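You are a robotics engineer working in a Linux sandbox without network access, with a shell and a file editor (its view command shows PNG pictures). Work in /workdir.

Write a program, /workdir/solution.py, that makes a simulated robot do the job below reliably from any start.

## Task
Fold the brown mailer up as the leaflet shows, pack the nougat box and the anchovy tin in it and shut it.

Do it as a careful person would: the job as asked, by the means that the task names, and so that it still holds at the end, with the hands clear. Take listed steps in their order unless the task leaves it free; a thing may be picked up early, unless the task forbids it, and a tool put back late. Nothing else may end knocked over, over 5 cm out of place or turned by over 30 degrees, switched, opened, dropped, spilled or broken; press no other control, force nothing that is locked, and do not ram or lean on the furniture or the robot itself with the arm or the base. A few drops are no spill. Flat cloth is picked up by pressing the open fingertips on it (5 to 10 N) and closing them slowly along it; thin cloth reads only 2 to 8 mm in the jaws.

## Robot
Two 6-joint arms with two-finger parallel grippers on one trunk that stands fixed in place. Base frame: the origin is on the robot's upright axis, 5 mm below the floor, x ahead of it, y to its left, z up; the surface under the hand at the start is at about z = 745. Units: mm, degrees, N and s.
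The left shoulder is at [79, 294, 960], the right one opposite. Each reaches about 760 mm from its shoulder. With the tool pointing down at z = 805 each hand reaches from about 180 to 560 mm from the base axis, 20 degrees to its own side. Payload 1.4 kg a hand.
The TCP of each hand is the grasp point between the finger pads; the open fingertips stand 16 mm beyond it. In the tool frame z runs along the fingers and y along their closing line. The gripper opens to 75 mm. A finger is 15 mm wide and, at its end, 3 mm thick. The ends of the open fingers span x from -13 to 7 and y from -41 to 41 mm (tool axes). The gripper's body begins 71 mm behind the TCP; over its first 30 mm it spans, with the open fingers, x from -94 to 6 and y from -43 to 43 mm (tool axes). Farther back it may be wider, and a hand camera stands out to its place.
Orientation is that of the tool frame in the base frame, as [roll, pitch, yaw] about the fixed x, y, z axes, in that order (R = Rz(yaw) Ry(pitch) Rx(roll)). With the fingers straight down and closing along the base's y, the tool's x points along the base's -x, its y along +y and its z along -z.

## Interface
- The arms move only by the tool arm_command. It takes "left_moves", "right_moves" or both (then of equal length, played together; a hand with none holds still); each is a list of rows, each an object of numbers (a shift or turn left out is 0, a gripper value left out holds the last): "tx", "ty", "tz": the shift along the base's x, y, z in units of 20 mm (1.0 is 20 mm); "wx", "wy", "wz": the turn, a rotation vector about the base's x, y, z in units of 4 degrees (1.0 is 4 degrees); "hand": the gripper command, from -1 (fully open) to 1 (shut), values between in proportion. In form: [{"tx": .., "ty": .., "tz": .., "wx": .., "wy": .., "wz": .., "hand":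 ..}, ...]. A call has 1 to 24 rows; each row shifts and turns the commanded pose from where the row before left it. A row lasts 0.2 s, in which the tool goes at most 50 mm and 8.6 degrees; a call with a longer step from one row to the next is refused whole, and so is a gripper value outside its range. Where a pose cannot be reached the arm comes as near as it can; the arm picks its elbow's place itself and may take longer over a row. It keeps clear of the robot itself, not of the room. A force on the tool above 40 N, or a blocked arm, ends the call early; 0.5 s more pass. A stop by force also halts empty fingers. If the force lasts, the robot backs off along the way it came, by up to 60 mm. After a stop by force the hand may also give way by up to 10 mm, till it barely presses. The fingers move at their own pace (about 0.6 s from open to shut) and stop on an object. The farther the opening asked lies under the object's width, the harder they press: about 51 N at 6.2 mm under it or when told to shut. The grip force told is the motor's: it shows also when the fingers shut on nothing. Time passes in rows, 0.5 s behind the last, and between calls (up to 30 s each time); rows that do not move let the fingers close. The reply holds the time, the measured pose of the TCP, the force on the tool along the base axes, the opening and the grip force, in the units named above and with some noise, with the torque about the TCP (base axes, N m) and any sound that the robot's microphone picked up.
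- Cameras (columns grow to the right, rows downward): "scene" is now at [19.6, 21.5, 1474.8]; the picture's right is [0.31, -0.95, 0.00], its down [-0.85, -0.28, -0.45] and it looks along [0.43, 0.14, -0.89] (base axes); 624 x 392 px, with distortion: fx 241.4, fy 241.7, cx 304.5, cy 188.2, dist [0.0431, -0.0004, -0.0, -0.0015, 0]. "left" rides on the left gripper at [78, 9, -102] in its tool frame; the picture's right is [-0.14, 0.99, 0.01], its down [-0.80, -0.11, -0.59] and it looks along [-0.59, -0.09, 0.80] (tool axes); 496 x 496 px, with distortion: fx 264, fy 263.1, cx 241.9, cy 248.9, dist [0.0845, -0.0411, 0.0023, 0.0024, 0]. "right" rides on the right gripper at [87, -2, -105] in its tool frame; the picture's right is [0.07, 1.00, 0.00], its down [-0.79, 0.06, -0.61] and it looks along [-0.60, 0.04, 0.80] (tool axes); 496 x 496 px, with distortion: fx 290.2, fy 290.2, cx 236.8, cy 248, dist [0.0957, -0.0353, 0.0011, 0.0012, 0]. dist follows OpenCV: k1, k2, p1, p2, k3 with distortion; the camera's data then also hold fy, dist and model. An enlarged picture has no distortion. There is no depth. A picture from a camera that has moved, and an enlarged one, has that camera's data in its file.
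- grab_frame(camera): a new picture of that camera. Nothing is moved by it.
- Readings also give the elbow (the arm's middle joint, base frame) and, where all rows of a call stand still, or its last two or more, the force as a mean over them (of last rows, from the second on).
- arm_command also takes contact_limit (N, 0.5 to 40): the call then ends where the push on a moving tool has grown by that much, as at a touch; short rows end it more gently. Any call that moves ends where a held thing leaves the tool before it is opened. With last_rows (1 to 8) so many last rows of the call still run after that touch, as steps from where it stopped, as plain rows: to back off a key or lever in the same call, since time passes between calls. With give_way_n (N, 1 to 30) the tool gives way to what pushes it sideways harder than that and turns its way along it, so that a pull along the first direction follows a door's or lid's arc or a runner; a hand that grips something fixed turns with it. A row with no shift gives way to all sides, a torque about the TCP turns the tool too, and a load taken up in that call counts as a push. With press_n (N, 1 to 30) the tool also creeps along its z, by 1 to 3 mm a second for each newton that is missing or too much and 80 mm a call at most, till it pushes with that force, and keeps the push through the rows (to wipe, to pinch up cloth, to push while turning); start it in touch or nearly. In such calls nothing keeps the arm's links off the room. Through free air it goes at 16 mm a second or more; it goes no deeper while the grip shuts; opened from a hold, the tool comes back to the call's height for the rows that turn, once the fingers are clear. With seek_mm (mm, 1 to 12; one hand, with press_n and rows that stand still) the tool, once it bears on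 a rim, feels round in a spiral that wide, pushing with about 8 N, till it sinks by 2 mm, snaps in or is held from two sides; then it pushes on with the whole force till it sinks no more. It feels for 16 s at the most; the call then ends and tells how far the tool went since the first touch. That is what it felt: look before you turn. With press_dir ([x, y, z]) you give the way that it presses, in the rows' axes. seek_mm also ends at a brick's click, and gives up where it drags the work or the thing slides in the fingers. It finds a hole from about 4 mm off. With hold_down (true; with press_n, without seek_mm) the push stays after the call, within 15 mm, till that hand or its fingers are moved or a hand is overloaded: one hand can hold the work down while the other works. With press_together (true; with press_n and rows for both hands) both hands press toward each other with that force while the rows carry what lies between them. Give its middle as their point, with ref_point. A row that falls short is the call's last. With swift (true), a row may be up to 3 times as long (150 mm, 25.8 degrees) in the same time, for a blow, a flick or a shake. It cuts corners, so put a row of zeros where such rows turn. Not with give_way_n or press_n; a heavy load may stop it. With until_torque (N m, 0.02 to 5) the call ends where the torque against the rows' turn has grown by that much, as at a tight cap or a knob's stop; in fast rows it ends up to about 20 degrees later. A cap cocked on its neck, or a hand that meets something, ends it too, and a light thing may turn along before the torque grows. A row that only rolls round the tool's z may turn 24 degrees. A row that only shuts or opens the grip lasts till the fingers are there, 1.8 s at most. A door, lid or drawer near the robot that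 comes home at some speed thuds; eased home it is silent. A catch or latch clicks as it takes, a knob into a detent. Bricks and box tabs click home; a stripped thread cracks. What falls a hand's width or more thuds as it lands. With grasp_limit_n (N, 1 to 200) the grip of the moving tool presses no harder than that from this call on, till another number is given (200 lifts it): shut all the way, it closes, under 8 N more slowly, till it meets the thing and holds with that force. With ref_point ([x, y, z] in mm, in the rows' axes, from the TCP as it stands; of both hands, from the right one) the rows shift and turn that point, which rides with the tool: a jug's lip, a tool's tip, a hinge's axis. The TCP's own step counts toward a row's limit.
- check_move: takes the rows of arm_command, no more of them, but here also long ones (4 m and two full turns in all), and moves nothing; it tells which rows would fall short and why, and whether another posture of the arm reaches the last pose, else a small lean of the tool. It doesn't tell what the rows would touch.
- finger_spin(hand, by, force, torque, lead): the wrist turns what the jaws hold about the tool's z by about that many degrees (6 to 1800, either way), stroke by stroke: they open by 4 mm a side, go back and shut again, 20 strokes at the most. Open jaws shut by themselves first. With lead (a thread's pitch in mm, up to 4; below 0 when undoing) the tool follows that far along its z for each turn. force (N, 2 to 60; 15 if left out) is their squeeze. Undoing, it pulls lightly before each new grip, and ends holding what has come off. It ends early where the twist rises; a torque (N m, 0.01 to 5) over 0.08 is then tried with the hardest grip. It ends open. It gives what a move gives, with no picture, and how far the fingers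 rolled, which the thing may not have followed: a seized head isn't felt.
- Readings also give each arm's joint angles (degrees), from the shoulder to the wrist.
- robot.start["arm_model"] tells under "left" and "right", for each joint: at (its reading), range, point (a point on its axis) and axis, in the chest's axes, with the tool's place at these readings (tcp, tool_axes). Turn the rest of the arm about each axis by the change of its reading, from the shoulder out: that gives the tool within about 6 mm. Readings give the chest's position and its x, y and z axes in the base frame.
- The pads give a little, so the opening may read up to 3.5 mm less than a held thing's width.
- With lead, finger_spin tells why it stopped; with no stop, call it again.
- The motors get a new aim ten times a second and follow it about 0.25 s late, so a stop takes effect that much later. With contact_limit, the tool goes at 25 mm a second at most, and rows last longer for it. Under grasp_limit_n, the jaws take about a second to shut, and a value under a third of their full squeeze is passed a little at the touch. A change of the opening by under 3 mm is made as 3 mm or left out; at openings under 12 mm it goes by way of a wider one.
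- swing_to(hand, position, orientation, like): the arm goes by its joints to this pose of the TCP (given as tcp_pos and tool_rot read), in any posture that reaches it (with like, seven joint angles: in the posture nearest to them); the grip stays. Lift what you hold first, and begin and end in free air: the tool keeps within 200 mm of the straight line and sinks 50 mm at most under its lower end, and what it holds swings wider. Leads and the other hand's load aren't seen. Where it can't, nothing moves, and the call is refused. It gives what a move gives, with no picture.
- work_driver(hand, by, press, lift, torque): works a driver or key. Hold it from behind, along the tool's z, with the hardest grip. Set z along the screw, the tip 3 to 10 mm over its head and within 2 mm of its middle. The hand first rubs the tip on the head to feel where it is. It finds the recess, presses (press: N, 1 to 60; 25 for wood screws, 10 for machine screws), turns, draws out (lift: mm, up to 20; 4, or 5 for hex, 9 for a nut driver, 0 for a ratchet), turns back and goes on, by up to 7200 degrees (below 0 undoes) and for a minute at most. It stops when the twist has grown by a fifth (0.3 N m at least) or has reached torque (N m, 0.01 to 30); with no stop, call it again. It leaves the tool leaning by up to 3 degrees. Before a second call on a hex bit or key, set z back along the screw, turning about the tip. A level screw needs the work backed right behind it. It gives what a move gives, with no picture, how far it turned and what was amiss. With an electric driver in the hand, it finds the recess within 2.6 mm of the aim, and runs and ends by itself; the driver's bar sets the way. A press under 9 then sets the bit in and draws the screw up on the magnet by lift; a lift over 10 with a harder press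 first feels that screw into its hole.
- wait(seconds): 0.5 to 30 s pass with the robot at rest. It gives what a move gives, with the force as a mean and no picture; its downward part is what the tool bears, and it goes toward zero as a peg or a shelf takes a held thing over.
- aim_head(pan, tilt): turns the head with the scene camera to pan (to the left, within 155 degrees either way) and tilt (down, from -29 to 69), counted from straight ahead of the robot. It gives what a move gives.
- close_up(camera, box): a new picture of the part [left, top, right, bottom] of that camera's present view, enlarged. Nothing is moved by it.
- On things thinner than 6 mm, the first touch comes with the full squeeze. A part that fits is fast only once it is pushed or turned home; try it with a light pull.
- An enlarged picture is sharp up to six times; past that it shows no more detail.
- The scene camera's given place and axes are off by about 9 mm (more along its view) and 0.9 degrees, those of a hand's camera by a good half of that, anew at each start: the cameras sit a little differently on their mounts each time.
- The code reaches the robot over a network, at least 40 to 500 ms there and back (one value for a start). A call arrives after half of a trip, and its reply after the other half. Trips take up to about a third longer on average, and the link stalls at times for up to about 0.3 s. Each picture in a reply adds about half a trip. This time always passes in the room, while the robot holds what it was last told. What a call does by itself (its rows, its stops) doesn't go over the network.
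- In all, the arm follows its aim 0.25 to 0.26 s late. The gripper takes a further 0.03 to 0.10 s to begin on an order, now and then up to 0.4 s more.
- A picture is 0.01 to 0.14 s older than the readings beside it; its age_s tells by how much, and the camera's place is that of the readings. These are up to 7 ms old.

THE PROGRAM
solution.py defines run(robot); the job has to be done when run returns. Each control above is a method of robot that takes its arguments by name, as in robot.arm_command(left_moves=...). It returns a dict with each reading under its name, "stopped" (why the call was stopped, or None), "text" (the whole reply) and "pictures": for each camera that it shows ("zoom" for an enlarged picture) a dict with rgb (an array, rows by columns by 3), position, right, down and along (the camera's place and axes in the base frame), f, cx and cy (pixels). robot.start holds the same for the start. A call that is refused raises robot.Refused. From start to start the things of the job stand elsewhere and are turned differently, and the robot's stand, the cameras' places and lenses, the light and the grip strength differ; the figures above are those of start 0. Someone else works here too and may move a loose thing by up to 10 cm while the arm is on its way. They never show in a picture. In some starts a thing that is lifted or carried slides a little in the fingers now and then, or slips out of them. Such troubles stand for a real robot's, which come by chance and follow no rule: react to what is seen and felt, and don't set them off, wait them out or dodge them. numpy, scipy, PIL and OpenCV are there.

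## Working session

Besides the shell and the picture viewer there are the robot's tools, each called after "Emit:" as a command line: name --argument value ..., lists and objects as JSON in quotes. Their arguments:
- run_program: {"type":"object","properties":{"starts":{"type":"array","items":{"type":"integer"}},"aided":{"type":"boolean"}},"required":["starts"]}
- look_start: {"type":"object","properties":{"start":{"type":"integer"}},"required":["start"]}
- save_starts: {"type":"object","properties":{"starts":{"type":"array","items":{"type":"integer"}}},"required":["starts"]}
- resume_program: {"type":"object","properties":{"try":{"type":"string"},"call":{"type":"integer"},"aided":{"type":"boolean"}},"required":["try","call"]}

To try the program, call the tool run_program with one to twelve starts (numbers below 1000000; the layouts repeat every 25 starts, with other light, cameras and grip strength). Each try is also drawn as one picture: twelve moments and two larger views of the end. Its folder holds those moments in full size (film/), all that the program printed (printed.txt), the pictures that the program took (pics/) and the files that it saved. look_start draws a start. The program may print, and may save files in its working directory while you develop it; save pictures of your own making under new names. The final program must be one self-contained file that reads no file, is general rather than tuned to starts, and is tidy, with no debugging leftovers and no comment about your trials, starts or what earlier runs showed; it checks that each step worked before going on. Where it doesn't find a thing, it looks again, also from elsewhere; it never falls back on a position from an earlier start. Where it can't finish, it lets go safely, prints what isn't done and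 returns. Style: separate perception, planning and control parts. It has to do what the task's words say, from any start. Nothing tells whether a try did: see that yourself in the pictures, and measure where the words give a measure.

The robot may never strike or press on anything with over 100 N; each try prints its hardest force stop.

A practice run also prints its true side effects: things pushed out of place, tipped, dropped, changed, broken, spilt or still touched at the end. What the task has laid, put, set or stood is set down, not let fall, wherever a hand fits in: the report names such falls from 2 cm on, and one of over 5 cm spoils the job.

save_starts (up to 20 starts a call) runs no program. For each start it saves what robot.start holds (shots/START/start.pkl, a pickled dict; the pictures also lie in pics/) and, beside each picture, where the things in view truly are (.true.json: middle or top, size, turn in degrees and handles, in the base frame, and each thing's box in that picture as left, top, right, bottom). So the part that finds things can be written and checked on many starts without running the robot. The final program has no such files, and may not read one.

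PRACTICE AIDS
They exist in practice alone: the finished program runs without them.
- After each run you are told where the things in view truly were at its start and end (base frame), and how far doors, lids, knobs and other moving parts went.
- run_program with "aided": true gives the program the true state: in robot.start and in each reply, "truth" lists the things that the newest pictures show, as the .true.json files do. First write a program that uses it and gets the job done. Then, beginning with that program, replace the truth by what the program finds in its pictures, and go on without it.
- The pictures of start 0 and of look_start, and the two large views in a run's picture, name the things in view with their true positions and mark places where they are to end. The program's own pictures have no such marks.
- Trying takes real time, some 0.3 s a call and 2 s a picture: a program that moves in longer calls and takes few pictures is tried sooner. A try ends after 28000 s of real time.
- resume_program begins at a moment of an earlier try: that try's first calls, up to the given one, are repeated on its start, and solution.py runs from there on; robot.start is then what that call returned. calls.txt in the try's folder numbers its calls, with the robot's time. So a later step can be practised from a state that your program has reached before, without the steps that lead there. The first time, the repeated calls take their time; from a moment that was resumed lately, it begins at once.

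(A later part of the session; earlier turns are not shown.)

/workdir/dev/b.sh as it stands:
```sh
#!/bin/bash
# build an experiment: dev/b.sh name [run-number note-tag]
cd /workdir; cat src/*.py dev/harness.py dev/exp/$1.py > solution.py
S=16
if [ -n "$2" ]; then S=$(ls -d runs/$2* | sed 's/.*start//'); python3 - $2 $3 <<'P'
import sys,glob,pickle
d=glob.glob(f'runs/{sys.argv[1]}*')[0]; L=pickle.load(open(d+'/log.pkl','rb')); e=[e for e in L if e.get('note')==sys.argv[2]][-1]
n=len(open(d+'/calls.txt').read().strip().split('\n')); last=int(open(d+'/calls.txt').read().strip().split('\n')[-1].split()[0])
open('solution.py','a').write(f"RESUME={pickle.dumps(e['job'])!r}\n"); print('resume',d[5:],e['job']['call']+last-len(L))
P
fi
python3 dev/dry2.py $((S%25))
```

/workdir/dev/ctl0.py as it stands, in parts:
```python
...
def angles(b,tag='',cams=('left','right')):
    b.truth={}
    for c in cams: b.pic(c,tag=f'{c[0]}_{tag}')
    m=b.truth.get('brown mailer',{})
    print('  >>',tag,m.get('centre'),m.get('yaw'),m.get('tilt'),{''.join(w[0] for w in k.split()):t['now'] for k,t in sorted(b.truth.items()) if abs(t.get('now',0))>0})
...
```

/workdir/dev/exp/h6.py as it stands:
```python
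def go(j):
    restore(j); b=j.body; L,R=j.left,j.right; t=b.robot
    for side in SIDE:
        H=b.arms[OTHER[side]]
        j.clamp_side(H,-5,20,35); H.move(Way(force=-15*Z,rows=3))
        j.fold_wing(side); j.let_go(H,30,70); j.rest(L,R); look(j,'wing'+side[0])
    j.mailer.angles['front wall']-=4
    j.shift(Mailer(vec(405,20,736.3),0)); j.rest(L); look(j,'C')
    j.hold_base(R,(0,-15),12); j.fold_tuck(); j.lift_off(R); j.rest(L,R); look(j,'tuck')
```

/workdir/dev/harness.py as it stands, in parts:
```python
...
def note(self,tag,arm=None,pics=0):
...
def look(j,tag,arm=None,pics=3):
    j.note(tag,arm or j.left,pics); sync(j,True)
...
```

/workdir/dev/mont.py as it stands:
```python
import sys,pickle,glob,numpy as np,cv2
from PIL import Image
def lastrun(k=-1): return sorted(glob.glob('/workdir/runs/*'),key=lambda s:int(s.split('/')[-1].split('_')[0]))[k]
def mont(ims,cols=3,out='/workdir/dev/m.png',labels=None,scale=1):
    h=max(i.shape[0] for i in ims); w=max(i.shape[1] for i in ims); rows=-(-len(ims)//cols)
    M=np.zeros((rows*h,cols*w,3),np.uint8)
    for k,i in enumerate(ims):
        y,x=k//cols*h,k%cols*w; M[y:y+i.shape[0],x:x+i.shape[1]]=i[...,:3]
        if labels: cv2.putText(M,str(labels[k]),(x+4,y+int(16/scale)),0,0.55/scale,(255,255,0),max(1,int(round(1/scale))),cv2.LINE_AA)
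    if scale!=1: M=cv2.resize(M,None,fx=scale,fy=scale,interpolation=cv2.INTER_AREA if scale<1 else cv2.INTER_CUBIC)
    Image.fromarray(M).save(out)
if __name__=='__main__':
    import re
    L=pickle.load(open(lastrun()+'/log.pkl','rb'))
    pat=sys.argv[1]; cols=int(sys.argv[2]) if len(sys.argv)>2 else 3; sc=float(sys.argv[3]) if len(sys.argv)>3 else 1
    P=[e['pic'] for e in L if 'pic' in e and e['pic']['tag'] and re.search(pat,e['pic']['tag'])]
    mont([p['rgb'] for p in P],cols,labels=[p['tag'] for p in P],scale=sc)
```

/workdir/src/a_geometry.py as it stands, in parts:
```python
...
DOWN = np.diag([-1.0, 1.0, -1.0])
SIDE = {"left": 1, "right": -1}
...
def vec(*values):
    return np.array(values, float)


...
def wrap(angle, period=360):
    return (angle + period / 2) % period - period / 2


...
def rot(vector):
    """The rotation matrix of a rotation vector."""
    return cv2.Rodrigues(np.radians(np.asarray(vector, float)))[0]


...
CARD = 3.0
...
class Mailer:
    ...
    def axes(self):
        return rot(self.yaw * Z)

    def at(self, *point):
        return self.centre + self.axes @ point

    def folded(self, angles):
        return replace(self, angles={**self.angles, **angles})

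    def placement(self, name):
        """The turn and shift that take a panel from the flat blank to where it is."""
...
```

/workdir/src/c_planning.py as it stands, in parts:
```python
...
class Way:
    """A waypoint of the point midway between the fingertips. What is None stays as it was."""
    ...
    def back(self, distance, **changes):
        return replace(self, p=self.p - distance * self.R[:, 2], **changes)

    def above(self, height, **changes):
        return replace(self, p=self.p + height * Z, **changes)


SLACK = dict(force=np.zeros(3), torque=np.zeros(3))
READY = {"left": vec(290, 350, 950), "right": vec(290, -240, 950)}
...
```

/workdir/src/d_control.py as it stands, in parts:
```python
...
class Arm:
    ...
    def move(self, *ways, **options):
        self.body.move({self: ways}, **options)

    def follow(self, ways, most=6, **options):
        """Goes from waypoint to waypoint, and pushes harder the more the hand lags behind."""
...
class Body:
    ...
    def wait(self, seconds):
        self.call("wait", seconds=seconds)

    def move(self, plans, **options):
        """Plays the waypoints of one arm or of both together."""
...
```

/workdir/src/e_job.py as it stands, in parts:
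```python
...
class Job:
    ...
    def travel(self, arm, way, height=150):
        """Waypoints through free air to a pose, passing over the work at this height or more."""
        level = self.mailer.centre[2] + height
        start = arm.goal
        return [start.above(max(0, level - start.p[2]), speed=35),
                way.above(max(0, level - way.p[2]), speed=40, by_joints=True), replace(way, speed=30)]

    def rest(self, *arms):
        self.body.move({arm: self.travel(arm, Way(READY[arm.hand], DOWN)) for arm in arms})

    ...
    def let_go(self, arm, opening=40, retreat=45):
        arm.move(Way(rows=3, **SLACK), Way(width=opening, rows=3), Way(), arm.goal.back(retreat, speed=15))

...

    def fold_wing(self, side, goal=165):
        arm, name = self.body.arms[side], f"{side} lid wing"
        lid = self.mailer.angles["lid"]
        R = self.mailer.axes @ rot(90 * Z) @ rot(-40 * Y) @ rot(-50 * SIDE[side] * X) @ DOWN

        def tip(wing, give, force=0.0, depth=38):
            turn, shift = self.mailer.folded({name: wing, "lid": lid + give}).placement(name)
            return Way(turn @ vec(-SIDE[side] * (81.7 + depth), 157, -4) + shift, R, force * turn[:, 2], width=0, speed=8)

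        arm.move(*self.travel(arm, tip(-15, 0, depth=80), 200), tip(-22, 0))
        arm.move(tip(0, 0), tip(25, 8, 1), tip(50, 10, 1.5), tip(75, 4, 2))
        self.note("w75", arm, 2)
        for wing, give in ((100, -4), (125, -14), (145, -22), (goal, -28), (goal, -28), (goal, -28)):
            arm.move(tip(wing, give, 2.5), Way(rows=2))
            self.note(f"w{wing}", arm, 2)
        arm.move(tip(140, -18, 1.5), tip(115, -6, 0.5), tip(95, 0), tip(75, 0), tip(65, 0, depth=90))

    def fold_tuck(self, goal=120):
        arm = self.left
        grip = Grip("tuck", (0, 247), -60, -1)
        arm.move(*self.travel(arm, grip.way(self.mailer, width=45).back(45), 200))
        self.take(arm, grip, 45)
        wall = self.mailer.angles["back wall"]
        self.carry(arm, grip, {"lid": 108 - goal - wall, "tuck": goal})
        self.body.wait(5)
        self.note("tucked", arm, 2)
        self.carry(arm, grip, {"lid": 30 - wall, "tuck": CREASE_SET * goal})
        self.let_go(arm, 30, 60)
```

View /workdir/dev/m.png

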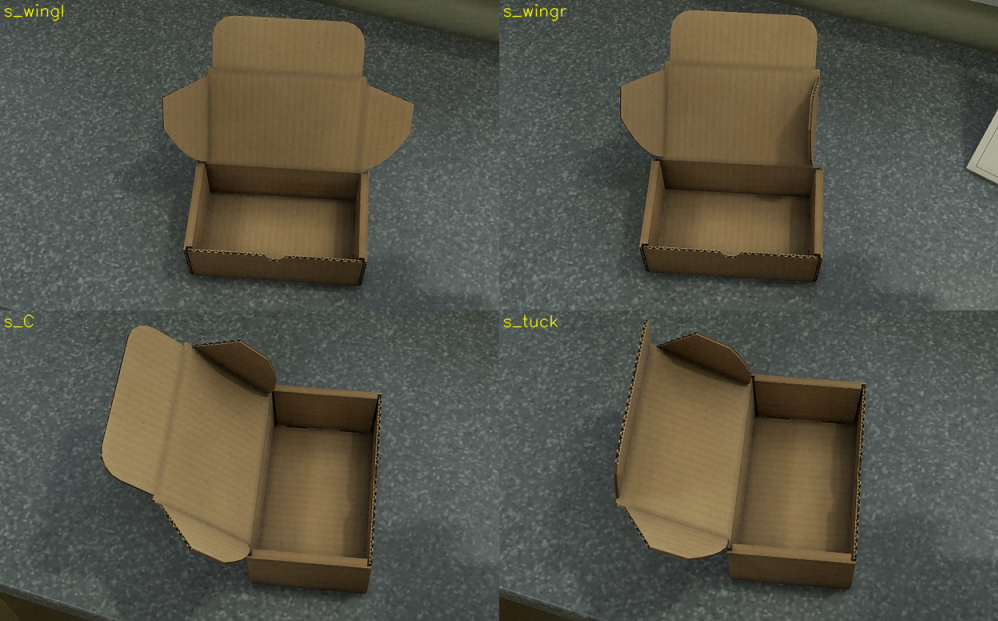

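```bash
cd /workdir && python3 - <<'E'
s=open('src/e_job.py').read()
i=s.index("    def fold_wing"); k=s.index("    def fold_tuck")
s=s[:i]+'''    def fold_wing(self, side, goal=160):
        arm, name = self.body.arms[side], f"{side} lid wing"
        lid = self.mailer.angles["lid"]

        def finger(wing, give, force=0.0):
            """The wing's edge rides on the finger's flank until it is upright; then the tip wipes it down."""
            turn, shift = self.mailer.folded({name: wing, "lid": lid + give}).placement(name)
            lean = np.interp(wing, (0, 55), (50, 6))
            R = self.mailer.axes @ rot(90 * Z) @ rot(-40 * Y) @ rot(-lean * SIDE[side] * X) @ DOWN
            if wing <= 90:
                p = turn @ vec(-SIDE[side] * 132, 160, 0) + shift + R @ vec(0, 9 * SIDE[side], np.interp(wing, (50, 90), (24, 18)))
            else:
                p = turn @ vec(-SIDE[side] * 118, 158, -4) + shift
            return Way(p, R, force * turn[:, 2], width=0, speed=8)

        under = finger(-12, 0)
        arm.move(*self.travel(arm, replace(under, p=under.p - 40 * SIDE[side] * self.mailer.axes[:, 0]), 200), under)
        for wing, give in ((25, 6), (55, 9), (90, 6), (110, -2), (130, -10), (145, -18), (goal, -24), (goal, -24), (goal, -24)):
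            arm.move(finger(wing, give, min(wing / 50, 2.5)), Way(rows=2))
            self.note(f"w{wing}", arm, 1)
        arm.move(finger(140, -18, 1.5), finger(115, -6, 0.5), finger(92, 0), finger(70, 0), finger(70, 0).back(60))

'''+s[k:]+'''
    def pack(self, arm, centre, yaw, height):
        table = self.mailer.centre[2] - CARD / 2
        pick = Way(vec(*centre[:2], table + 5), rot(wrap(yaw, 180) * Z) @ rot(-15 * Y) @ DOWN, width=75)
        arm.move(*self.travel(arm, pick.above(40)), Way(rows=2), replace(pick, speed=8), Way(width=0), Way(rows=8), grasp_limit_n=10)
        self.note("picked", arm, 1)
        width = arm.opening
        place = Way(self.mailer.at(0, -2, CARD / 2 + height + 4), self.mailer.axes @ rot(-15 * Y) @ DOWN)
        arm.move(*[replace(way, speed=18) for way in self.travel(arm, place.above(80 - height), 110)], Way(rows=2),
                 replace(place, speed=7), Way(force=-2 * Z, rows=3))
        self.note("placed", arm, 1)
        self.let_go(arm, width + 12, 80)

    def shut(self):
        left, right, mailer = self.left, self.right, self.mailer
        wall, tuck = mailer.angles["back wall"], mailer.angles["tuck"]

        def on_lid(rise, force=0.0, radius=65):
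            turn, shift = mailer.folded({"lid": rise - wall}).placement("lid")
            R = mailer.axes @ rot(-np.interp(rise, (60, 130), (58, 32)) * X) @ rot(-22 * Y) @ DOWN
            return Way(turn @ vec(0, 115 + radius, -4) + shift, R, force * turn[:, 2], width=0, speed=5)

        def on_tuck(rise, bend, force=0.0):
            turn, shift = mailer.folded({"lid": rise - wall, "tuck": bend}).placement("tuck")
            return Way(turn @ vec(0, 252, -4) + shift, mailer.axes @ rot(58 * X) @ rot(-22 * Y) @ DOWN, force * turn[:, 2], width=0, speed=5)

        first = on_lid(wall + mailer.angles["lid"] - 15, radius=85)
        left.move(*self.travel(left, replace(first, p=first.p + 45 * mailer.axes[:, 1]), 200), first)
        for rise in (45, 65, 85, 105, 120, 138):
            left.move(on_lid(rise, 1, np.interp(rise, (45, 138), (85, 65))), Way(rows=3))
            self.note(f"lid{rise}", left, 1)
        right.move(*self.travel(right, on_tuck(138, tuck - 25), 150))
        for bend in (tuck, 85, 100, 112):
            right.move(on_tuck(138, bend, (bend - tuck) / 20), Way())
            self.note(f"tuck{bend:.0f}", right, 1)
        for rise in (145, 152, 159):
            self.body.move({left: [on_lid(rise, 2), Way()], right: [on_tuck(rise, 112, 2), Way()]})
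            self.note(f"both{rise}", right, 1)
        right.move(on_tuck(159, 80), on_tuck(159, 80).back(40))
        self.note("in", left, 3)
        for rise, force in ((170, 2), (180, 3), (180, 6), (180, 10)):
            left.move(on_lid(rise, force), Way(rows=8))
            self.note(f"home{rise}", left, 1)
        left.move(Way(rows=4, **SLACK), on_lid(165), on_lid(165).back(60))
'''
open('src/e_job.py','w').write(s)
E
cat >> dev/exp/h6.py <<'E'
    j.pack(R,(308,-323),109,0); j.rest(R); j.pack(L,(485,441),0,17); j.rest(L); look(j,'packed')
    j.shut(); j.rest(L,R); b.wait(10); look(j,'shut')
E
dev/b.sh h6 051 pressed
```

```text
resume 051_start16 387
dry done
```

Emit:
resume_program --try "051_start16" --call 387 --aided true

```text
start 16: the program ran to its end; ended at 911 s after 146 calls; force stops 0; side effects: none; picture: runs/053_start16/film.png
truly, at the start (base frame, mm): brown mailer middle [385.0, -4.0, 736.0], turned -90.0 degrees; nougat box middle [308.0, -323.0, 743.0], turned 109.0 degrees; brown mailer inside top [389.0, -4.0, 738.0], turned -90.0 degrees; anchovy tin middle [465.0, 285.0, 745.0], turned 5.0 degrees; brown mailer right wall top middle [386.0, -162.0, 736.0], turned to -0.0 degrees (shut 90.0, open 0.0); brown mailer right inner wall middle [386.0, -195.0, 736.0], turned to 0.0 degrees (shut 90.0, open 0.0); brown mailer right outer wall middle [385.0, -128.0, 736.0], turned to -0.0 degrees (shut 90.0, open 0.0); brown mailer right front ear middle [302.0, -118.0, 736.0], turned to -0.0 degrees (shut 90.0, open 0.0); brown mailer right back ear middle [468.0, -117.0, 736.0], turned to -0.0 degrees (shut 90.0, open 0.0); brown mailer front wall middle [300.0, -5.0, 736.0], turned to 0.0 degrees (shut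 90.0, open 0.0); brown mailer back wall middle [469.0, -4.0, 736.0], turned to -0.0 degrees (shut 90.0, open 0.0); brown mailer right lid wing middle [553.0, -108.0, 736.0], turned to 0.0 degrees (shut 90.0, open 0.0); steel barrel middle [381.0, 660.0, 782.0], turned -66.0 degrees; brown mailer lid middle [552.0, -3.0, 736.0], turned to -0.0 degrees (shut 90.0, open 0.0); mailer leaflet middle [501.0, -462.0, 867.0], turned -118.0 degrees; brown mailer left front ear middle [301.0, 109.0, 736.0], turned to -0.0 degrees (shut 90.0, open 0.0)
truly, at the end (base frame, mm): brown mailer middle [285.0, -281.0, 736.0], turned -8.0 degrees; nougat box middle [282.0, -276.0, 746.0], turned 174.0 degrees; brown mailer inside top [286.0, -277.0, 738.0], turned -8.0 degrees; anchovy tin middle [399.0, 22.0, 745.0], turned 2.0 degrees; brown mailer tuck flap middle [301.0, -164.0, 895.0], turned to 67.3 degrees (shut 90.0, open 0.0); brown mailer right lid wing middle [374.0, -217.0, 850.0], turned to 98.0 degrees (shut 90.0, open 0.0); brown mailer lid middle [297.0, -191.0, 833.0], turned to -47.3 degrees (shut 90.0, open 0.0); brown mailer left lid wing middle [217.0, -196.0, 850.0], turned to 97.4 degrees (shut 90.0, open 0.0); brown mailer right wall top middle [374.0, -294.0, 798.0], turned to 81.2 degrees (shut 90.0, open 0.0); brown mailer left wall top middle [196.0, -269.0, 798.0], turned to 82.4 degrees (shut 90.0, open 0.0); brown mailer back wall middle [292.0, -228.0, 767.0], turned to 91.1 degrees (shut 90.0, open 0.0); brown mailer right inner wall middle [371.0, -293.0, 768.0], turned to 98.4 degrees (shut 90.0, open 0.0); brown mailer right back ear middle [378.0, -264.0, 765.0], turned to 89.5 degrees (shut 90.0, open 0.0); brown mailer left inner wall middle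 [199.0, -270.0, 768.0], turned to 96.8 degrees (shut 90.0, open 0.0); brown mailer front wall middle [278.0, -335.0, 766.0], turned to 89.5 degrees (shut 90.0, open 0.0); brown mailer right outer wall middle [378.0, -294.0, 767.0], turned to 89.6 degrees (shut 90.0, open 0.0)
truly, parts that move: brown mailer right wall top turns from 90 (shut) to 0 (open) degrees: -0 at the start, -0 to 81.4 on the way, 81.2 at the end; brown mailer right inner wall turns from 90 (shut) to 0 (open) degrees: 0 at the start, 0 to 99.9 on the way, 98.4 at the end; brown mailer right outer wall turns from 90 (shut) to 0 (open) degrees: -0 at the start, -0 to 90.4 on the way, 89.6 at the end; brown mailer right front ear turns from 90 (shut) to 0 (open) degrees: -0 at the start, -0 to 89.5 on the way, 89.5 at the end; brown mailer right back ear turns from 90 (shut) to 0 (open) degrees: -0 at the start, -0 to 89.9 on the way, 89.5 at the end; brown mailer front wall turns from 90 (shut) to 0 (open) degrees: 0 at the start, 0 to 89.6 on the way, 89.5 at the end; brown mailer back wall turns from 90 (shut) to 0 (open) degrees: -0 at the start, -0 to 91.3 on the way, 91.1 at the end; brown mailer right lid wing turns from 90 (shut) to 0 (open) degrees: 0 at the start, -1.4 to 172 on the way, 98 at the end
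```

```bash
cd /workdir; cat $(ls -d runs/*|tail -1)/out.txt; python3 dev/mont.py '^s_(tuck|packed|in|shut)' 2 0.8
```

```text
w25 #5 t663 l e[1 1 1] F[0 0 0] w0.0 | 401 40 -88 tilt1 bw=89 fw=89 lbe=90 liw=98 llw=7 low=90 lwt=81 l=-34 rbe=90 riw=100 row=90 rwt=81
w55 #7 t665 l e[5 11 3] F[0 -1 0] w0.0 | 403 40 -89 tilt2 llw=27 l=-31 tf=-3
w90 #9 t667 l e[4 -1 5] F[0 -2 0] w0.0 | 403 40 -89 tilt1 llw=84 l=-42
w110 #11 t669 l e[2 4 2] F[1 -2 -1] w0.0 | 403 40 -89 tilt1 llw=99 l=-45
w130 #13 t670 l e[1 4 0] F[1 -2 -1] w0.0 | 403 39 -89 tilt1 llw=129 l=-52
w145 #15 t672 l e[-1 5 0] F[1 -1 -2] w0.0 | 403 39 -89 llw=151 l=-56
w160 #17 t674 l e[0 6 -1] F[1 -1 -2] w0.0 | 404 39 -89 llw=172 l=-63
w160 #19 t675 l e[0 6 -1] F[1 -1 -2] w0.0 | 404 39 -89 
w160 #21 t676 l e[0 6 -1] F[1 -1 -2] w0.0 | 404 39 -89 
wingl #25 t687 l e[0 -1 2] F[0 0 0] w0.0 | 404 39 -89 llw=98 l=-46
w25 #34 t705 r e[2 -1 -2] F[0 0 0] w0.0 | 404 37 -89 tilt1 rlw=10
w55 #36 t707 r e[4 -5 0] F[0 1 0] w0.0 | 405 38 -88 tilt1 lwt=82 l=-36 rlw=40
w90 #38 t709 r e[1 4 2] F[0 2 0] w0.0 | 406 38 -88 tilt1 l=-41 rlw=87
w110 #40 t711 r e[-1 -4 -1] F[0 2 -1] w0.0 | 406 38 -88 tilt1 l=-44 rlw=97
w130 #42 t712 r e[-1 -4 -2] F[1 2 -1] w0.0 | 406 39 -88 l=-52 rlw=126
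w145 #44 t714 r e[-2 -4 -2] F[1 1 -2] w0.0 | 406 39 -88 l=-56 rlw=152
w160 #46 t715 r e[-1 -5 -1] F[1 1 -2] w0.0 | 406 39 -88 l=-62 rlw=172
w160 #48 t717 r e[-1 -5 -1] F[1 1 -2] w0.0 | 406 39 -88 
w160 #50 t718 r e[-1 -5 -1] F[1 1 -2] w0.0 | 406 39 -88 
wingr #54 t730 l e[0 0 2] F[0 0 0] w30.0 | 406 39 -88 liw=97 l=-46 rlw=98
C #62 t751 l e[-1 -1 2] F[0 0 0] w40.3 | 404 16 0 lfe=90
tucked #71 t777 l e[1 1 8] F[0 0 0] w2.5 | 404 16 0 l=-98 rfe=90 tf=116
tuck #77 t789 l e[0 0 2] F[0 0 0] w30.2 | 404 16 0 l=-59 tf=67
picked #82 t799 r e[-2 -1 -2] F[0 0 0] w49.3 | 404 16 0 
placed #85 t809 r e[-5 0 0] F[0 0 -2] w49.3 | 404 16 0 
picked #90 t825 l e[0 0 2] F[0 0 0] w49.0 | 404 13 0 
placed #93 t836 l e[-4 7 -5] F[0 0 -2] w49.0 | 310 -162 -14 bw=91
packed #96 t843 l e[0 -1 1] F[0 0 0] w61.0 | 310 -162 -14 l=-49
lid45 #102 t853 l e[1 -2 5] F[0 -1 1] w0.0 | 310 -162 -14 l=-43
lid65 #104 t856 l e[1 -1 4] F[0 -1 0] w0.0 | 307 -175 -15 tilt2 l=-36
lid85 #106 t858 l e[-1 -1 2] F[0 -1 0] w0.0 | 299 -203 -14 tilt2 
lid105 #108 t861 l e[0 -2 3] F[0 -1 0] w0.0 | 293 -232 -14 
lid120 #110 t863 l e[-1 0 2] F[0 -1 0] w0.0 | 291 -243 -14 l=-34
lid138 #112 t865 l e[-1 0 0] F[0 -1 -1] w0.0 | 290 -254 -13 
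tuck67 #115 t871 r e[-2 1 -3] F[0 0 0] w0.0 | 290 -254 -13 
tuck85 #117 t872 r e[-3 2 -3] F[0 1 -1] w0.0 | 290 -254 -13 
tuck100 #119 t874 r e[-5 3 -2] F[0 1 -1] w0.0 | 290 -254 -13 
tuck112 #121 t875 r e[-5 4 -1] F[1 2 -1] w0.0 | 290 -254 -13 
NOTE 123 ["right hand out of reach, approached as far as the arm can: row 3 (row 3: the arm would meet the robot's body; short by 4.0 mm and 0.0 degrees)"]
both145 #123 t876 r e[-5 5 1] F[0 2 0] w0.0 | 289 -256 -12 
NOTE 125 ["right hand out of reach, approached as far as the arm can: row 1 (row 1: the arm would meet the robot's body; short by 4.0 mm and 0.0 degrees)"]
both152 #125 t878 r e[-5 8 13] F[0 2 0] w0.0 | 289 -257 -12 
NOTE 127 ["right hand out of reach, approached as far as the arm can: row 1 (row 1: the arm would meet the robot's body; short by 4.0 mm and 0.0 degrees)"]
both159 #127 t878 r e[-4 9 25] F[0 2 0] w0.0 | 288 -258 -11 
in #129 t882 l e[-2 10 0] F[0 -1 -2] w0.0 | 288 -258 -11 
home170 #133 t885 l e[-2 10 2] F[0 0 -2] w0.0 | 288 -260 -11 
home180 #135 t888 l e[-5 18 -8] F[0 0 -3] w0.0 | 285 -279 -8 l=-50 tf=70
home180 #137 t890 l e[-9 28 -25] F[0 0 -6] w0.0 | 285 -281 -8 l=-51 tf=68
NOTE 139 ["left hand out of reach, approached as far as the arm can: row 1 (row 1: the arm would meet the robot's body; short by 23.0 mm and 4.0 degrees)"]
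home180 #139 t891 l e[-12 33 -30] F[0  0 -10] w0.0 | 285 -281 -8 
shut #143 t911 l e[7 -13 22] F[0 0 0] w0.0 | 285 -281 -8 l=-47
```

View /workdir/dev/m.png

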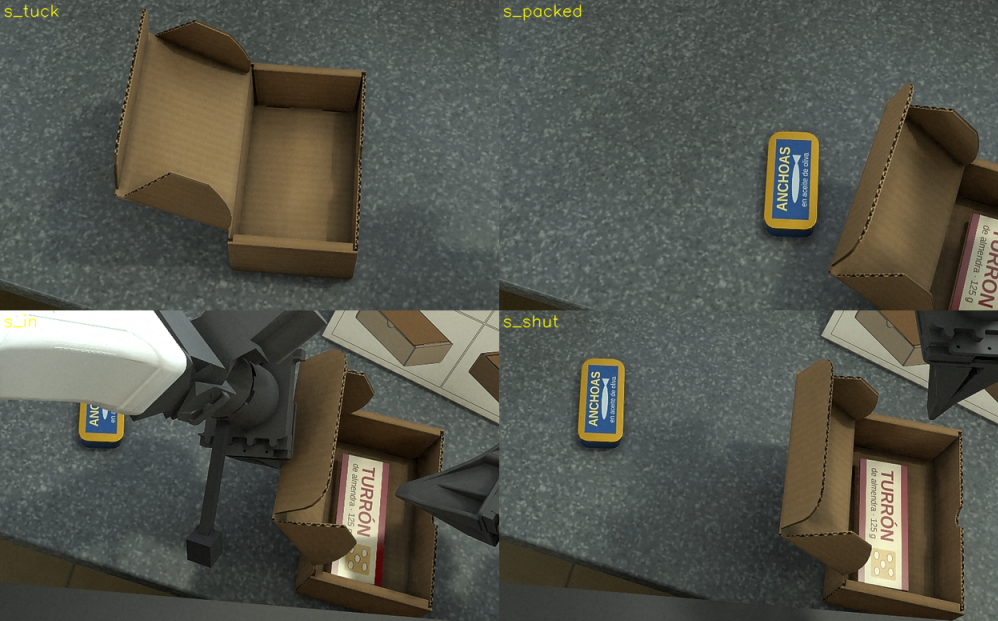

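```bash
cd /workdir && python3 - <<'E'
s=open('src/e_job.py').read()
s=s.replace("lean = np.interp(wing, (0, 55), (50, 6))","lean = np.interp(wing, (30, 90), (50, 6))")
s=s.replace('''        for wing, give in ((25, 6), (55, 9), (90, 6), (110, -2), (130, -10), (145, -18), (goal, -24), (goal, -24), (goal, -24)):
            arm.move(finger(wing, give, min(wing / 50, 2.5)), Way(rows=2))
            self.note(f"w{wing}", arm, 1)
''','''        arm.move(finger(25, 11, 0.5), finger(45, 14, 1), finger(65, 13, 1.5))
        self.note("w65", arm, 1)
        arm.move(finger(90, 6, 2), finger(110, 0, 2.5), finger(130, -8, 2.5), finger(145, -16, 2.5), finger(goal, -22, 2.5), Way(rows=20))
        self.note("wend", arm, 1)
''')
s=s.replace("place.above(80 - height), 110)","place.above(80 - height), 205)").replace("arm.move(*self.travel(arm, pick.above(40))","arm.move(*self.travel(arm, pick.above(40), 200)")
s=s.replace("self.travel(arm, Way(READY[arm.hand], DOWN))","self.travel(arm, Way(READY[arm.hand], DOWN), 200)")
s=s.replace('''        left.move(*self.travel(left, replace(first, p=first.p + 45 * mailer.axes[:, 1]), 200), first)
''','''        stop = Way(mailer.at(0, -60, 45), mailer.axes @ rot(58 * X) @ rot(-22 * Y) @ DOWN, width=0, speed=5)
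        self.body.move({left: [*self.travel(left, replace(first, p=first.p + 45 * mailer.axes[:, 1]), 200), first],
                        right: [*self.travel(right, stop.back(25)), stop]})
''')
s=s.replace("right.move(*self.travel(right, on_tuck(138, tuck - 25), 150))","right.move(stop.back(70, speed=15), replace(on_tuck(138, tuck - 25).back(30), speed=15))")
open('src/e_job.py','w').write(s)
E
dev/b.sh h6 051 pressed
```

```text
resume 051_start16 387
EXC Trouble('the left hand cannot reach [372. -38. 936.]') ["go:j.shift(Mailer(vec(405,20,736.3),0)); j.rest(L); look(j,'C')", 'rest:self.body.move({arm: self.travel(arm, Way(READY[arm.hand], D']
dry done
```

Emit:
resume_program --try "051_start16" --call 387 --aided true

```text
start 16: the program ran to its end; ended at 913 s after 122 calls; force stops 0; side effects: none; picture: runs/054_start16/film.png
truly, at the start (base frame, mm): brown mailer middle [385.0, -4.0, 736.0], turned -90.0 degrees; nougat box middle [308.0, -323.0, 743.0], turned 109.0 degrees; brown mailer inside top [389.0, -4.0, 738.0], turned -90.0 degrees; anchovy tin middle [465.0, 285.0, 745.0], turned 5.0 degrees; brown mailer right wall top middle [386.0, -162.0, 736.0], turned to -0.0 degrees (shut 90.0, open 0.0); brown mailer right inner wall middle [386.0, -195.0, 736.0], turned to 0.0 degrees (shut 90.0, open 0.0); brown mailer right outer wall middle [385.0, -128.0, 736.0], turned to -0.0 degrees (shut 90.0, open 0.0); brown mailer right front ear middle [302.0, -118.0, 736.0], turned to -0.0 degrees (shut 90.0, open 0.0); brown mailer right back ear middle [468.0, -117.0, 736.0], turned to -0.0 degrees (shut 90.0, open 0.0); brown mailer front wall middle [300.0, -5.0, 736.0], turned to 0.0 degrees (shut 90.0, open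 0.0); brown mailer back wall middle [469.0, -4.0, 736.0], turned to -0.0 degrees (shut 90.0, open 0.0); brown mailer right lid wing middle [553.0, -108.0, 736.0], turned to 0.0 degrees (shut 90.0, open 0.0); steel barrel middle [381.0, 660.0, 782.0], turned -66.0 degrees; brown mailer lid middle [552.0, -3.0, 736.0], turned to -0.0 degrees (shut 90.0, open 0.0); mailer leaflet middle [501.0, -462.0, 867.0], turned -118.0 degrees; brown mailer left front ear middle [301.0, 109.0, 736.0], turned to -0.0 degrees (shut 90.0, open 0.0)
truly, at the end (base frame, mm): brown mailer middle [406.0, 19.0, 736.0], turned -1.0 degrees; nougat box middle [398.0, 16.0, 746.0], turned -179.0 degrees; brown mailer tuck flap middle [405.0, -32.0, 787.0], turned to 98.4 degrees (shut 90.0, open 0.0); brown mailer left front ear middle [315.0, -11.0, 765.0], turned to 89.5 degrees (shut 90.0, open 0.0); brown mailer front wall middle [405.0, -36.0, 766.0], turned to 89.4 degrees (shut 90.0, open 0.0); brown mailer left wall top middle [316.0, 20.0, 798.0], turned to 82.0 degrees (shut 90.0, open 0.0); brown mailer left lid wing middle [329.0, 17.0, 784.0], turned to 102.7 degrees (shut 90.0, open 0.0); brown mailer lid middle [406.0, 20.0, 806.0], turned to 79.6 degrees (shut 90.0, open 0.0); brown mailer left inner wall middle [319.0, 20.0, 768.0], turned to 97.3 degrees (shut 90.0, open 0.0); brown mailer left outer wall middle [312.0, 20.0, 767.0], turned to 89.6 degrees (shut 90.0, open 0.0); mailer leaflet middle [501.0, -462.0, 867.0], turned -118.0 degrees; brown mailer back wall middle [407.0, 72.0, 767.0], turned to 91.0 degrees (shut 90.0, open 0.0); brown mailer right lid wing middle [484.0, 15.0, 784.0], turned to 100.3 degrees (shut 90.0, open 0.0); brown mailer right wall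 top middle [496.0, 17.0, 798.0], turned to 81.1 degrees (shut 90.0, open 0.0); steel barrel middle [381.0, 660.0, 782.0], turned -66.0 degrees; brown mailer right inner wall middle [492.0, 17.0, 768.0], turned to 98.7 degrees (shut 90.0, open 0.0)
truly, parts that move: brown mailer right wall top turns from 90 (shut) to 0 (open) degrees: -0 at the start, -0 to 81.3 on the way, 81.1 at the end; brown mailer right inner wall turns from 90 (shut) to 0 (open) degrees: 0 at the start, 0 to 99.8 on the way, 98.7 at the end; brown mailer right outer wall turns from 90 (shut) to 0 (open) degrees: -0 at the start, -0 to 90.2 on the way, 89.6 at the end; brown mailer right front ear turns from 90 (shut) to 0 (open) degrees: -0 at the start, -0 to 89.5 on the way, 89.5 at the end; brown mailer right back ear turns from 90 (shut) to 0 (open) degrees: -0 at the start, -0 to 89.6 on the way, 89.5 at the end; brown mailer front wall turns from 90 (shut) to 0 (open) degrees: 0 at the start, 0 to 89.5 on the way, 89.4 at the end; brown mailer back wall turns from 90 (shut) to 0 (open) degrees: -0 at the start, -0 to 91.3 on the way, 91 at the end; brown mailer right lid wing turns from 90 (shut) to 0 (open) degrees: 0 at the start, -1.4 to 172 on the way, 100.3 at the end
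```

```bash
cd /workdir; cat $(ls -d runs/*|tail -1)/out.txt; python3 dev/mont.py '^s_(packed|in|shut)' 3 0.8
```

```text
w65 #5 t664 l e[2 -6 8] F[0 -1 0] w0.0 | 403 39 -89 tilt1 bw=90 fw=89 lbe=90 liw=98 llw=64 low=90 lwt=81 l=-42 rbe=90 riw=99 row=90 rwt=81
wend #8 t672 l e[-1 4 -2] F[1 -1 -2] w0.0 | 403 39 -89 llw=172 l=-62 tf=-3
wingl #12 t683 l e[1 0 2] F[0 0 0] w0.0 | 403 39 -89 llw=100 l=-46
w65 #21 t701 r e[-2 8 3] F[-1 1 0] w0.0 | 404 39 -89 tilt1 l=-40 rlw=65
wend #24 t709 r e[-4 -5 -3] F[1 1 -2] w0.0 | 404 39 -89 l=-61 rlw=172
wingr #28 t721 l e[1 1 3] F[0 0 0] w30.0 | 404 39 -89 l=-46 rlw=101
C #36 t743 l e[0 1 2] F[0 0 0] w40.6 | 405 17 -1 lfe=90 rfe=90
tucked #45 t768 l e[1 1 9] F[0 0 0] w2.5 | 405 17 -1 l=-98 tf=116
tuck #51 t780 l e[0 0 3] F[0 0 0] w30.2 | 405 17 -1 l=-59 tf=67
picked #56 t791 r e[-2 -1 -3] F[0 0 0] w49.0 | 405 17 -1 
placed #60 t804 r e[-6 2 8] F[0 0 -2] w49.0 | 405 17 -1 
picked #65 t821 l e[0 2 3] F[0 0 0] w49.0 | 405 17 -1 
placed #69 t835 l e[-3 -2 6] F[0 0 -2] w49.0 | 405 17 -1 
packed #72 t842 l e[0 -1 3] F[0 0 0] w61.0 | 405 17 -1 
lid45 #78 t853 l e[3 -1 9] F[0 -1 1] w0.0 | 405 17 -1 l=-39
lid65 #80 t855 l e[2 -2 5] F[0 -1 0] w0.0 | 405 17 -1 l=-24
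lid85 #82 t858 l e[2 -1 5] F[0 -1 0] w0.0 | 405 17 -1 l=-5
lid105 #84 t860 l e[0 -1 2] F[0 -1 0] w0.0 | 405 17 -1 l=13
lid120 #86 t862 l e[0 -2 3] F[0 -1 0] w0.0 | 405 17 -1 l=27
lid138 #88 t864 l e[0 -3 6] F[0 -1 -1] w0.0 | 405 17 -1 bw=91 l=43
tuck67 #91 t870 r e[-2 0 0] F[0 0 0] w0.0 | 405 17 -1 tf=74
tuck85 #93 t871 r e[0 1 1] F[0 1 -1] w0.0 | 405 17 -1 tf=87
tuck100 #95 t873 r e[-1 0 1] F[0 1 -1] w0.0 | 405 17 -1 tf=98
tuck112 #97 t874 r e[-1 0 1] F[0 2 -1] w0.0 | 405 17 -1 tf=108
both145 #99 t875 r e[1 0 1] F[0 2 0] w0.0 | 406 19 -1 l=51
both152 #101 t877 r e[1 0 1] F[0 2 0] w0.0 | 406 19 -1 l=57 tf=106
both159 #103 t878 r e[-1 -1 0] F[0 2 0] w0.0 | 406 19 -1 l=64
in #105 t882 l e[1 -2 4] F[0 -1 -2] w0.0 | 406 19 -1 
home170 #109 t885 l e[1 -2 4] F[0 0 -2] w0.0 | 406 19 -1 l=73 tf=102
home180 #111 t888 l e[1 -2 8] F[0 0 -3] w0.0 | 406 19 -1 l=79 tf=99
home180 #113 t890 l e[0 -2 7] F[0 0 -6] w0.0 | 406 19 -1 
home180 #115 t893 l e[0 -1 6] F[0  0 -10] w0.0 | 406 19 -1 llw=102
shut #119 t913 l e[-1 -1 4] F[0 0 0] w0.0 | 406 19 -1 
```

View /workdir/dev/m.png

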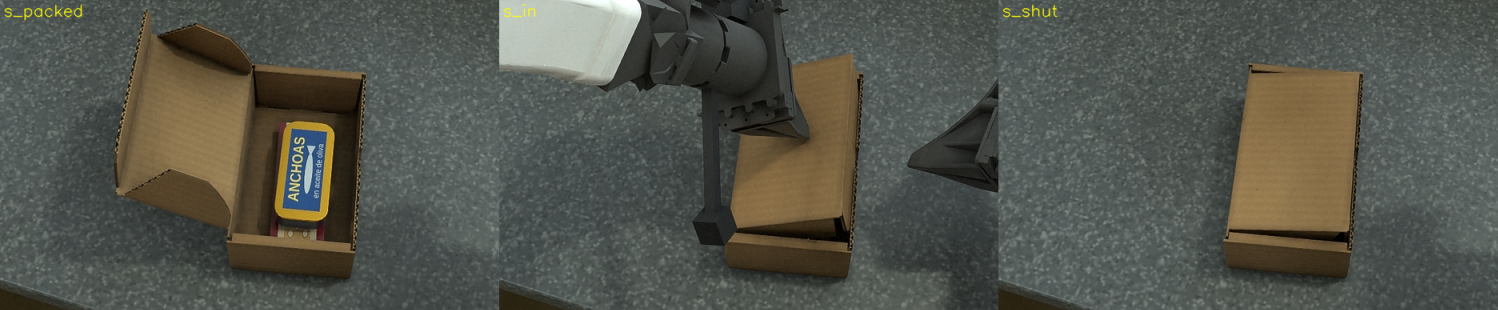

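```bash
cd /workdir && python3 - <<'E'
s=open('src/e_job.py').read()
s=s.replace("def fold_wing(self, side, goal=160)","def fold_wing(self, side, goal=149)").replace("finger(145, -16, 2.5), finger(goal, -22, 2.5)","finger(goal, -19, 2.5)")
s=s.replace('''                 replace(place, speed=7), Way(force=-2 * Z, rows=3))
''','''                 place.above(14, speed=9))
        arm.follow([place.above(z, **SLACK) for z in (14, 13, 12, 11)])
        self.note("above", arm, 1)
        arm.follow([place.above(z, **SLACK) for z in (7, 3, 0, -2, -2, -2)])
''')
s=s.replace("Way(self.mailer.at(0, -2, CARD / 2 + height + 4)","Way(self.mailer.at(2, -2, CARD / 2 + height + 4)")
open('src/e_job.py','w').write(s)
E
dev/b.sh h6 051 pressed; cat dev/base0.py | head -60; cat dev/flat0.py dev/an4.py
```

```text
resume 051_start16 387
EXC Trouble('the left hand cannot reach [372. -38. 936.]') ["go:j.shift(Mailer(vec(405,20,736.3),0)); j.rest(L); look(j,'C')", 'rest:self.body.move({arm: self.travel(arm, Way(READY[arm.hand], D']
dry done
import numpy as np, time, pickle, json, cv2
from scipy.spatial.transform import Rotation as Rot
from PIL import Image
np.set_printoptions(precision=1, suppress=True, linewidth=200)
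def rv(v): return Rot.from_rotvec(np.radians(np.asarray(v,float))).as_matrix()
def logr(R): return np.degrees(Rot.from_matrix(R).as_rotvec())
def unit(v): v=np.asarray(v,float); return v/np.linalg.norm(v)
DOWN=np.diag([-1.,1,-1])
def frame(z,x=None,y=None):
    z=unit(z)
    if x is not None:
        x=unit(np.asarray(x,float)-z*np.dot(x,z)); y=np.cross(z,x)
    else:
        y=unit(np.asarray(y,float)-z*np.dot(y,z)); x=np.cross(y,z)
    return np.array([x,y,z]).T
class Bot:
    def __init__(s,robot):
        s.r=robot; s.last=robot.start; s.log=[]; s.truth={}
        s.cmd={h:s.pose(h) for h in ('left','right')}
        s.note('start',{},robot.start)
    def pose(s,h,r=None):
        r=r or s.last
        return np.array(r[h+'_tcp_pos'],float),Rot.from_euler('xyz',r[h+'_tool_rot'],degrees=True).as_matrix()
    def note(s,name,kw,r):
        e={k:v for k,v in r.items() if k!='pictures'}
        e['call']=name; e['kw']=kw; e['cmd']={h:(p.copy(),R.copy()) for h,(p,R) in s.cmd.items()}; e['wall']=time.time()
        s.log.append(e)
        if 'left_tcp_pos' in r: s.last=r
        for t in r.get('truth',[]) or []: s.truth[t['name'].replace('brown mailer ','')]=t
    def call(s,name,**kw):
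        r=getattr(s.r,name)(**kw); s.note(name,kw,r); return r
    def pic(s,cam,box=None,tag=None):
        r=s.call('grab_frame',camera=cam) if box is None else s.call('close_up',camera=cam,box=[float(b) for b in box])
        p=dict(r['pictures'][cam if box is None else 'zoom']); p['cam']=cam; p['tag']=tag
        s.log[-1]['pic']=p; s.log[-1]['state']={k:v for k,v in s.last.items() if k not in('pictures','text','truth')}
        return p
    def save(s): pickle.dump(s.log,open('log.pkl','wb'))
    def move(s,left=None,right=None,step=30,astep=7,hand={},settle=0,**kw):
        T={h:t for h,t in (('left',left),('right',right)) if t is not None}
        n=1
        for h,(p,R) in T.items():
            n=max(n,np.linalg.norm(p-s.cmd[h][0])/step,np.linalg.norm(logr(R@s.cmd[h][1].T))/astep)
        n=int(np.ceil(n)); rows={}
        for h,(p,R) in T.items():
            d=(np.asarray(p)-s.cmd[h][0])/n/20; w=logr(R@s.cmd[h][1].T)/n/4
            row=dict(zip(('tx','ty','tz','wx','wy','wz'),map(float,[*d,*w])))
            if h in hand: row['hand']=hand[h]
            rows[h]=[row]*n+[{'tx':0.0}]*settle
        for h,(p,R) in T.items(): s.cmd[h]=(np.array(p,float),R.copy())
        for i in range(0,n+settle,24):
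            r=s.call('arm_command',**{h+'_moves':v[i:i+24] for h,v in rows.items()},**kw)
            if r['stopped']:
                print('STOP',r['stopped']); break
        return r
    def rep(s,h,tag=''):
        p,R=s.pose(h)
        print(tag,h,'t',s.last['time_s'],'p',p,'err',p-s.cmd[h][0],logr(R@s.cmd[h][1].T),'F',s.last[h+'_ft_force'],'w',s.last[h+'_grip_width'])
def proj(p,X):
    X=np.atleast_2d(X)-p['position']; z=X@p['along']; x=X@p['right']/z; y=X@p['down']/z
    if 'dist' in p:
from scipy.optimize import least_squares
from scipy import ndimage as ndi
def _half():
    notch=[(11*np.sin(a),-115+11*np.cos(a)) for a in np.radians([0,30,60,90])]
    tuck=[(53.1+24*np.cos(a),250.3+24*np.sin(a)) for a in np.radians([0,22.5,45,67.5,90])]
    return notch+[(90,-115),(90,-113.2),(115,-111.1),(139,-97.3),(139,-61),(136,-57.2),(136,-55.3),(154.3,-55.3),(154.3,-51.2),(219,-48.3),
      (219,-38.5),(221.7,-37.2),(221.7,-20),(219,-18.2),(219,18.2),(221.7,20),(221.7,37.2),(219,38.5),(219,48.3),(154.3,51.2),(154.3,55.3),(136,55.3),(136,57.2),(139,61),(139,97.3),(115,111.1),(90,113.2),(90,115),(82,115),
      (82,117.9),(89.7,119.2),(96,121.8),(107,128.8),(116,137.7),(124,147.9),(133.2,162),(133.2,195.1),(82,212.5),(82,219.7),(77.1,219.7)]+tuck
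HALF=np.array(_half()); OUT=np.r_[HALF,HALF[:0:-1]*[-1,1]]
def sample_outline(poly,step=4):
    P=[];N=[];I=[]
    for i,(a,b) in enumerate(zip(poly,np.roll(poly,-1,0))):
        L=np.linalg.norm(b-a)
        if L<7: continue
        d=(b-a)/L
        for t in np.linspace(2.5,L-2.5,max(1,int(L/step))): P.append(a+d*t); N.append([d[1],-d[0]]); I.append(i)
    return np.c_[P,np.zeros(len(P))],np.c_[N,np.zeros(len(P))],np.array(I)
OP,ON,OI=sample_outline(OUT)
_k=abs(OP[:,0])<220; OP,ON,OI=OP[_k],ON[_k],OI[_k]
def camRt(p): return np.array([p['right'],p['down'],p['along']]).T,np.array(p['position'])
def withRt(p,R,t): return dict(p,right=R[:,0],down=R[:,1],along=R[:,2],position=t)
def brown(p,inside):
    im=p['rgb'].astype('f4'); 
    f=im[...,0]-im[...,2]
    return f
def samp(im,u): return cv2.remap(im,u[...,0].astype('f4'),u[...,1].astype('f4'),cv2.INTER_LINEAR,borderMode=cv2.BORDER_REPLICATE)
def edges(p,f,X,Nn,rng):
    u=proj(p,X); T=np.cross([0,0,1.],Nn); t=proj(p,X+T*.5)-u; t/=np.linalg.norm(t,axis=1)[:,None]; n=np.c_[t[:,1],-t[:,0]]
    n*=np.sign(((proj(p,X+Nn*.5)-u)*n).sum(1))[:,None]
    H,W=f.shape; d=(X-p['position']); z=d@p['along']
    ok=(u[:,0]>3)&(u[:,0]<W-4)&(u[:,1]>3)&(u[:,1]<H-4)&(z>0.55*np.linalg.norm(d,axis=1))
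    s=np.arange(-rng-4,rng+4.01,.5); U=u[:,None]+s[None,:,None]*n[:,None]; v=samp(f,U)
    g=-ndi.gaussian_filter1d(v,1.6,axis=1,order=1); g[:,:8]=0; g[:,-8:]=0
    k=g.argmax(1).clip(8,len(s)-9); i=np.arange(len(k)); a,b,c=g[i,k-1],g[i,k],g[i,k+1]
    o=s[k]+.25*(a-c)/np.minimum(a-2*b+c,-1e-6); ok&=(v[i,k-6]-v[i,k+6]>18)&(k>8)&(k<len(s)-9)
    e=u+o[:,None]*n
    if 'mask' in p: ok&=samp(p['mask'],e[None])[0]==0
    return ok,e,n
def fitcam(ps,c,B,ranges=(25,25,14,8,4,3,2)):
    X=(OP+[0,0,1.5])@B.T+c; Nn=ON@B.T; R,t=camRt(ps[0]); R=Rot.from_matrix(R).as_matrix(); F=[brown(p,None) for p in ps]
    for rg in ranges:
        E=[edges(withRt(p,R,t),f,X,Nn,rg) for p,f in zip(ps,F)]
        def res(x): 
            R2=rv(x[3:])@R
            return np.concatenate([((proj(withRt(p,R2,t+x[:3]),X[ok])-e[ok])*n[ok]).sum(1) for p,(ok,e,n) in zip(ps,E)]+[x*[.02,.02,.02,.05,.05,.05]*rg/3])
        r=least_squares(res,np.zeros(6),loss='cauchy',f_scale=rg/6); R=rv(r.x[3:])@R; t=t+r.x[:3]
    return R,t,r.fun[:-6],E,np.linalg.inv(r.jac.T@r.jac)
def handmask(p):
    im=cv2.GaussianBlur(p['rgb'],(0,0),1).astype('f4')
    return None
exec(open('dev/base0.py').read()); exec(open('dev/flat0.py').read())
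np.set_printoptions(precision=2,formatter={'float':lambda x:'%5.2f'%x})
D=pickle.load(open('dev/cal.pkl','rb'))
import sys
SIG=dict(off=[3]*6,mt=[6]*3,mr=[.6]*3,bt=[15]*3,br=[1]*2,flex=[2]*4,gain=[.02]*6,back=[.4]*6,link=[3]*2,ecc=[.5]*12)
def grav(h,q):
    s2=np.sin(np.radians(q[1]))*264; f=np.sin(np.radians(q[1]+q[2]-13.8))*252; ph=np.radians(q[1]+q[2]+q[3]); w=np.sin(ph)*(74+90*np.cos(np.radians(q[4]))); w5=np.cos(ph)*np.sin(np.radians(q[4]))*90
    return np.array([(s2*3+f*1.9+w*1.)/1000,(f*1.9+w)/500,w/160,w5/90])
def model(h,o,P):
    q=o['q']; q=q+P['off']+P['gain']*(q-[0,40,80,40,0,0])+P['back']*o['sg']+P['ecc'][:6]*np.sin(np.radians(q))+P['ecc'][6:]*np.cos(np.radians(q)); q[1:5]+=P['flex']*grav(h,o['q'])
    p,R=fk(h,q); p=p+Rz(q[0])@(Ry(q[1])@[0,0,P['link'][0]]+Ry(q[1]+q[2]-13.8)@[0,0,P['link'][1]]); b=np.array([60,300*SG[h],900]); Rb=rv([*P['br'],0]); p=b+Rb@(p-b)+P['bt']; R=Rb@R
    return p+R@P['mt'],R@rv(P['mr'])
for use in ('off mt mr','off mt mr bt','off mt mr bt br','off mt mr bt flex','off mt mr bt back','off mt mr bt gain','off mt mr bt flex back','off mt mr bt flex back gain br link'):
 use=use.split(); print(use); RR=[]
 for st in D:
  for h in SG:
    O=[o for o in D[st][h] if np.median(abs(o['r']))<.3 and len(o['r'])>80]
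    for o in O:
        s=o['state']; o['p']=np.array(s[h+'_tcp_pos']); o['Rt']=Rot.from_euler('xyz',s[h+'_tool_rot'],degrees=True).as_matrix(); o['q']=joints(h,s)
        dR=o['R']@o['R0'].T; o['pm']=o['t']+dR@(o['p']-o['t0']); o['Rm']=dR@o['Rt']; o['sg']=np.clip((ik(h,*o['cmd'])-o['q'])/.3,-1,1)
    def un(x):
        P={k:np.zeros(len(v)) for k,v in SIG.items()}; i=0
        for k in use: n=len(SIG[k]); P[k]=x[i:i+n]*SIG[k]; i+=n
        return P
    def err(x):
        P=un(x); out=[]
        for o in O:
            p,R=model(h,o,P); out.append(np.r_[p-o['pm'],logr(R@o['Rm'].T)])
        return np.array(out)
    r=least_squares(lambda x:np.r_[(err(x)/[1,1,1,.3,.3,.3]).ravel(),x],np.zeros(sum(len(SIG[k]) for k in use)),loss='soft_l1',max_nfev=12)
    RR.append(err(r.x))
    if len(use)==6: print(st,h,err(r.x).std(0),{k:un(r.x)[k].round(2).tolist() for k in use})
 print('  ->',np.vstack(RR).std(0))
```

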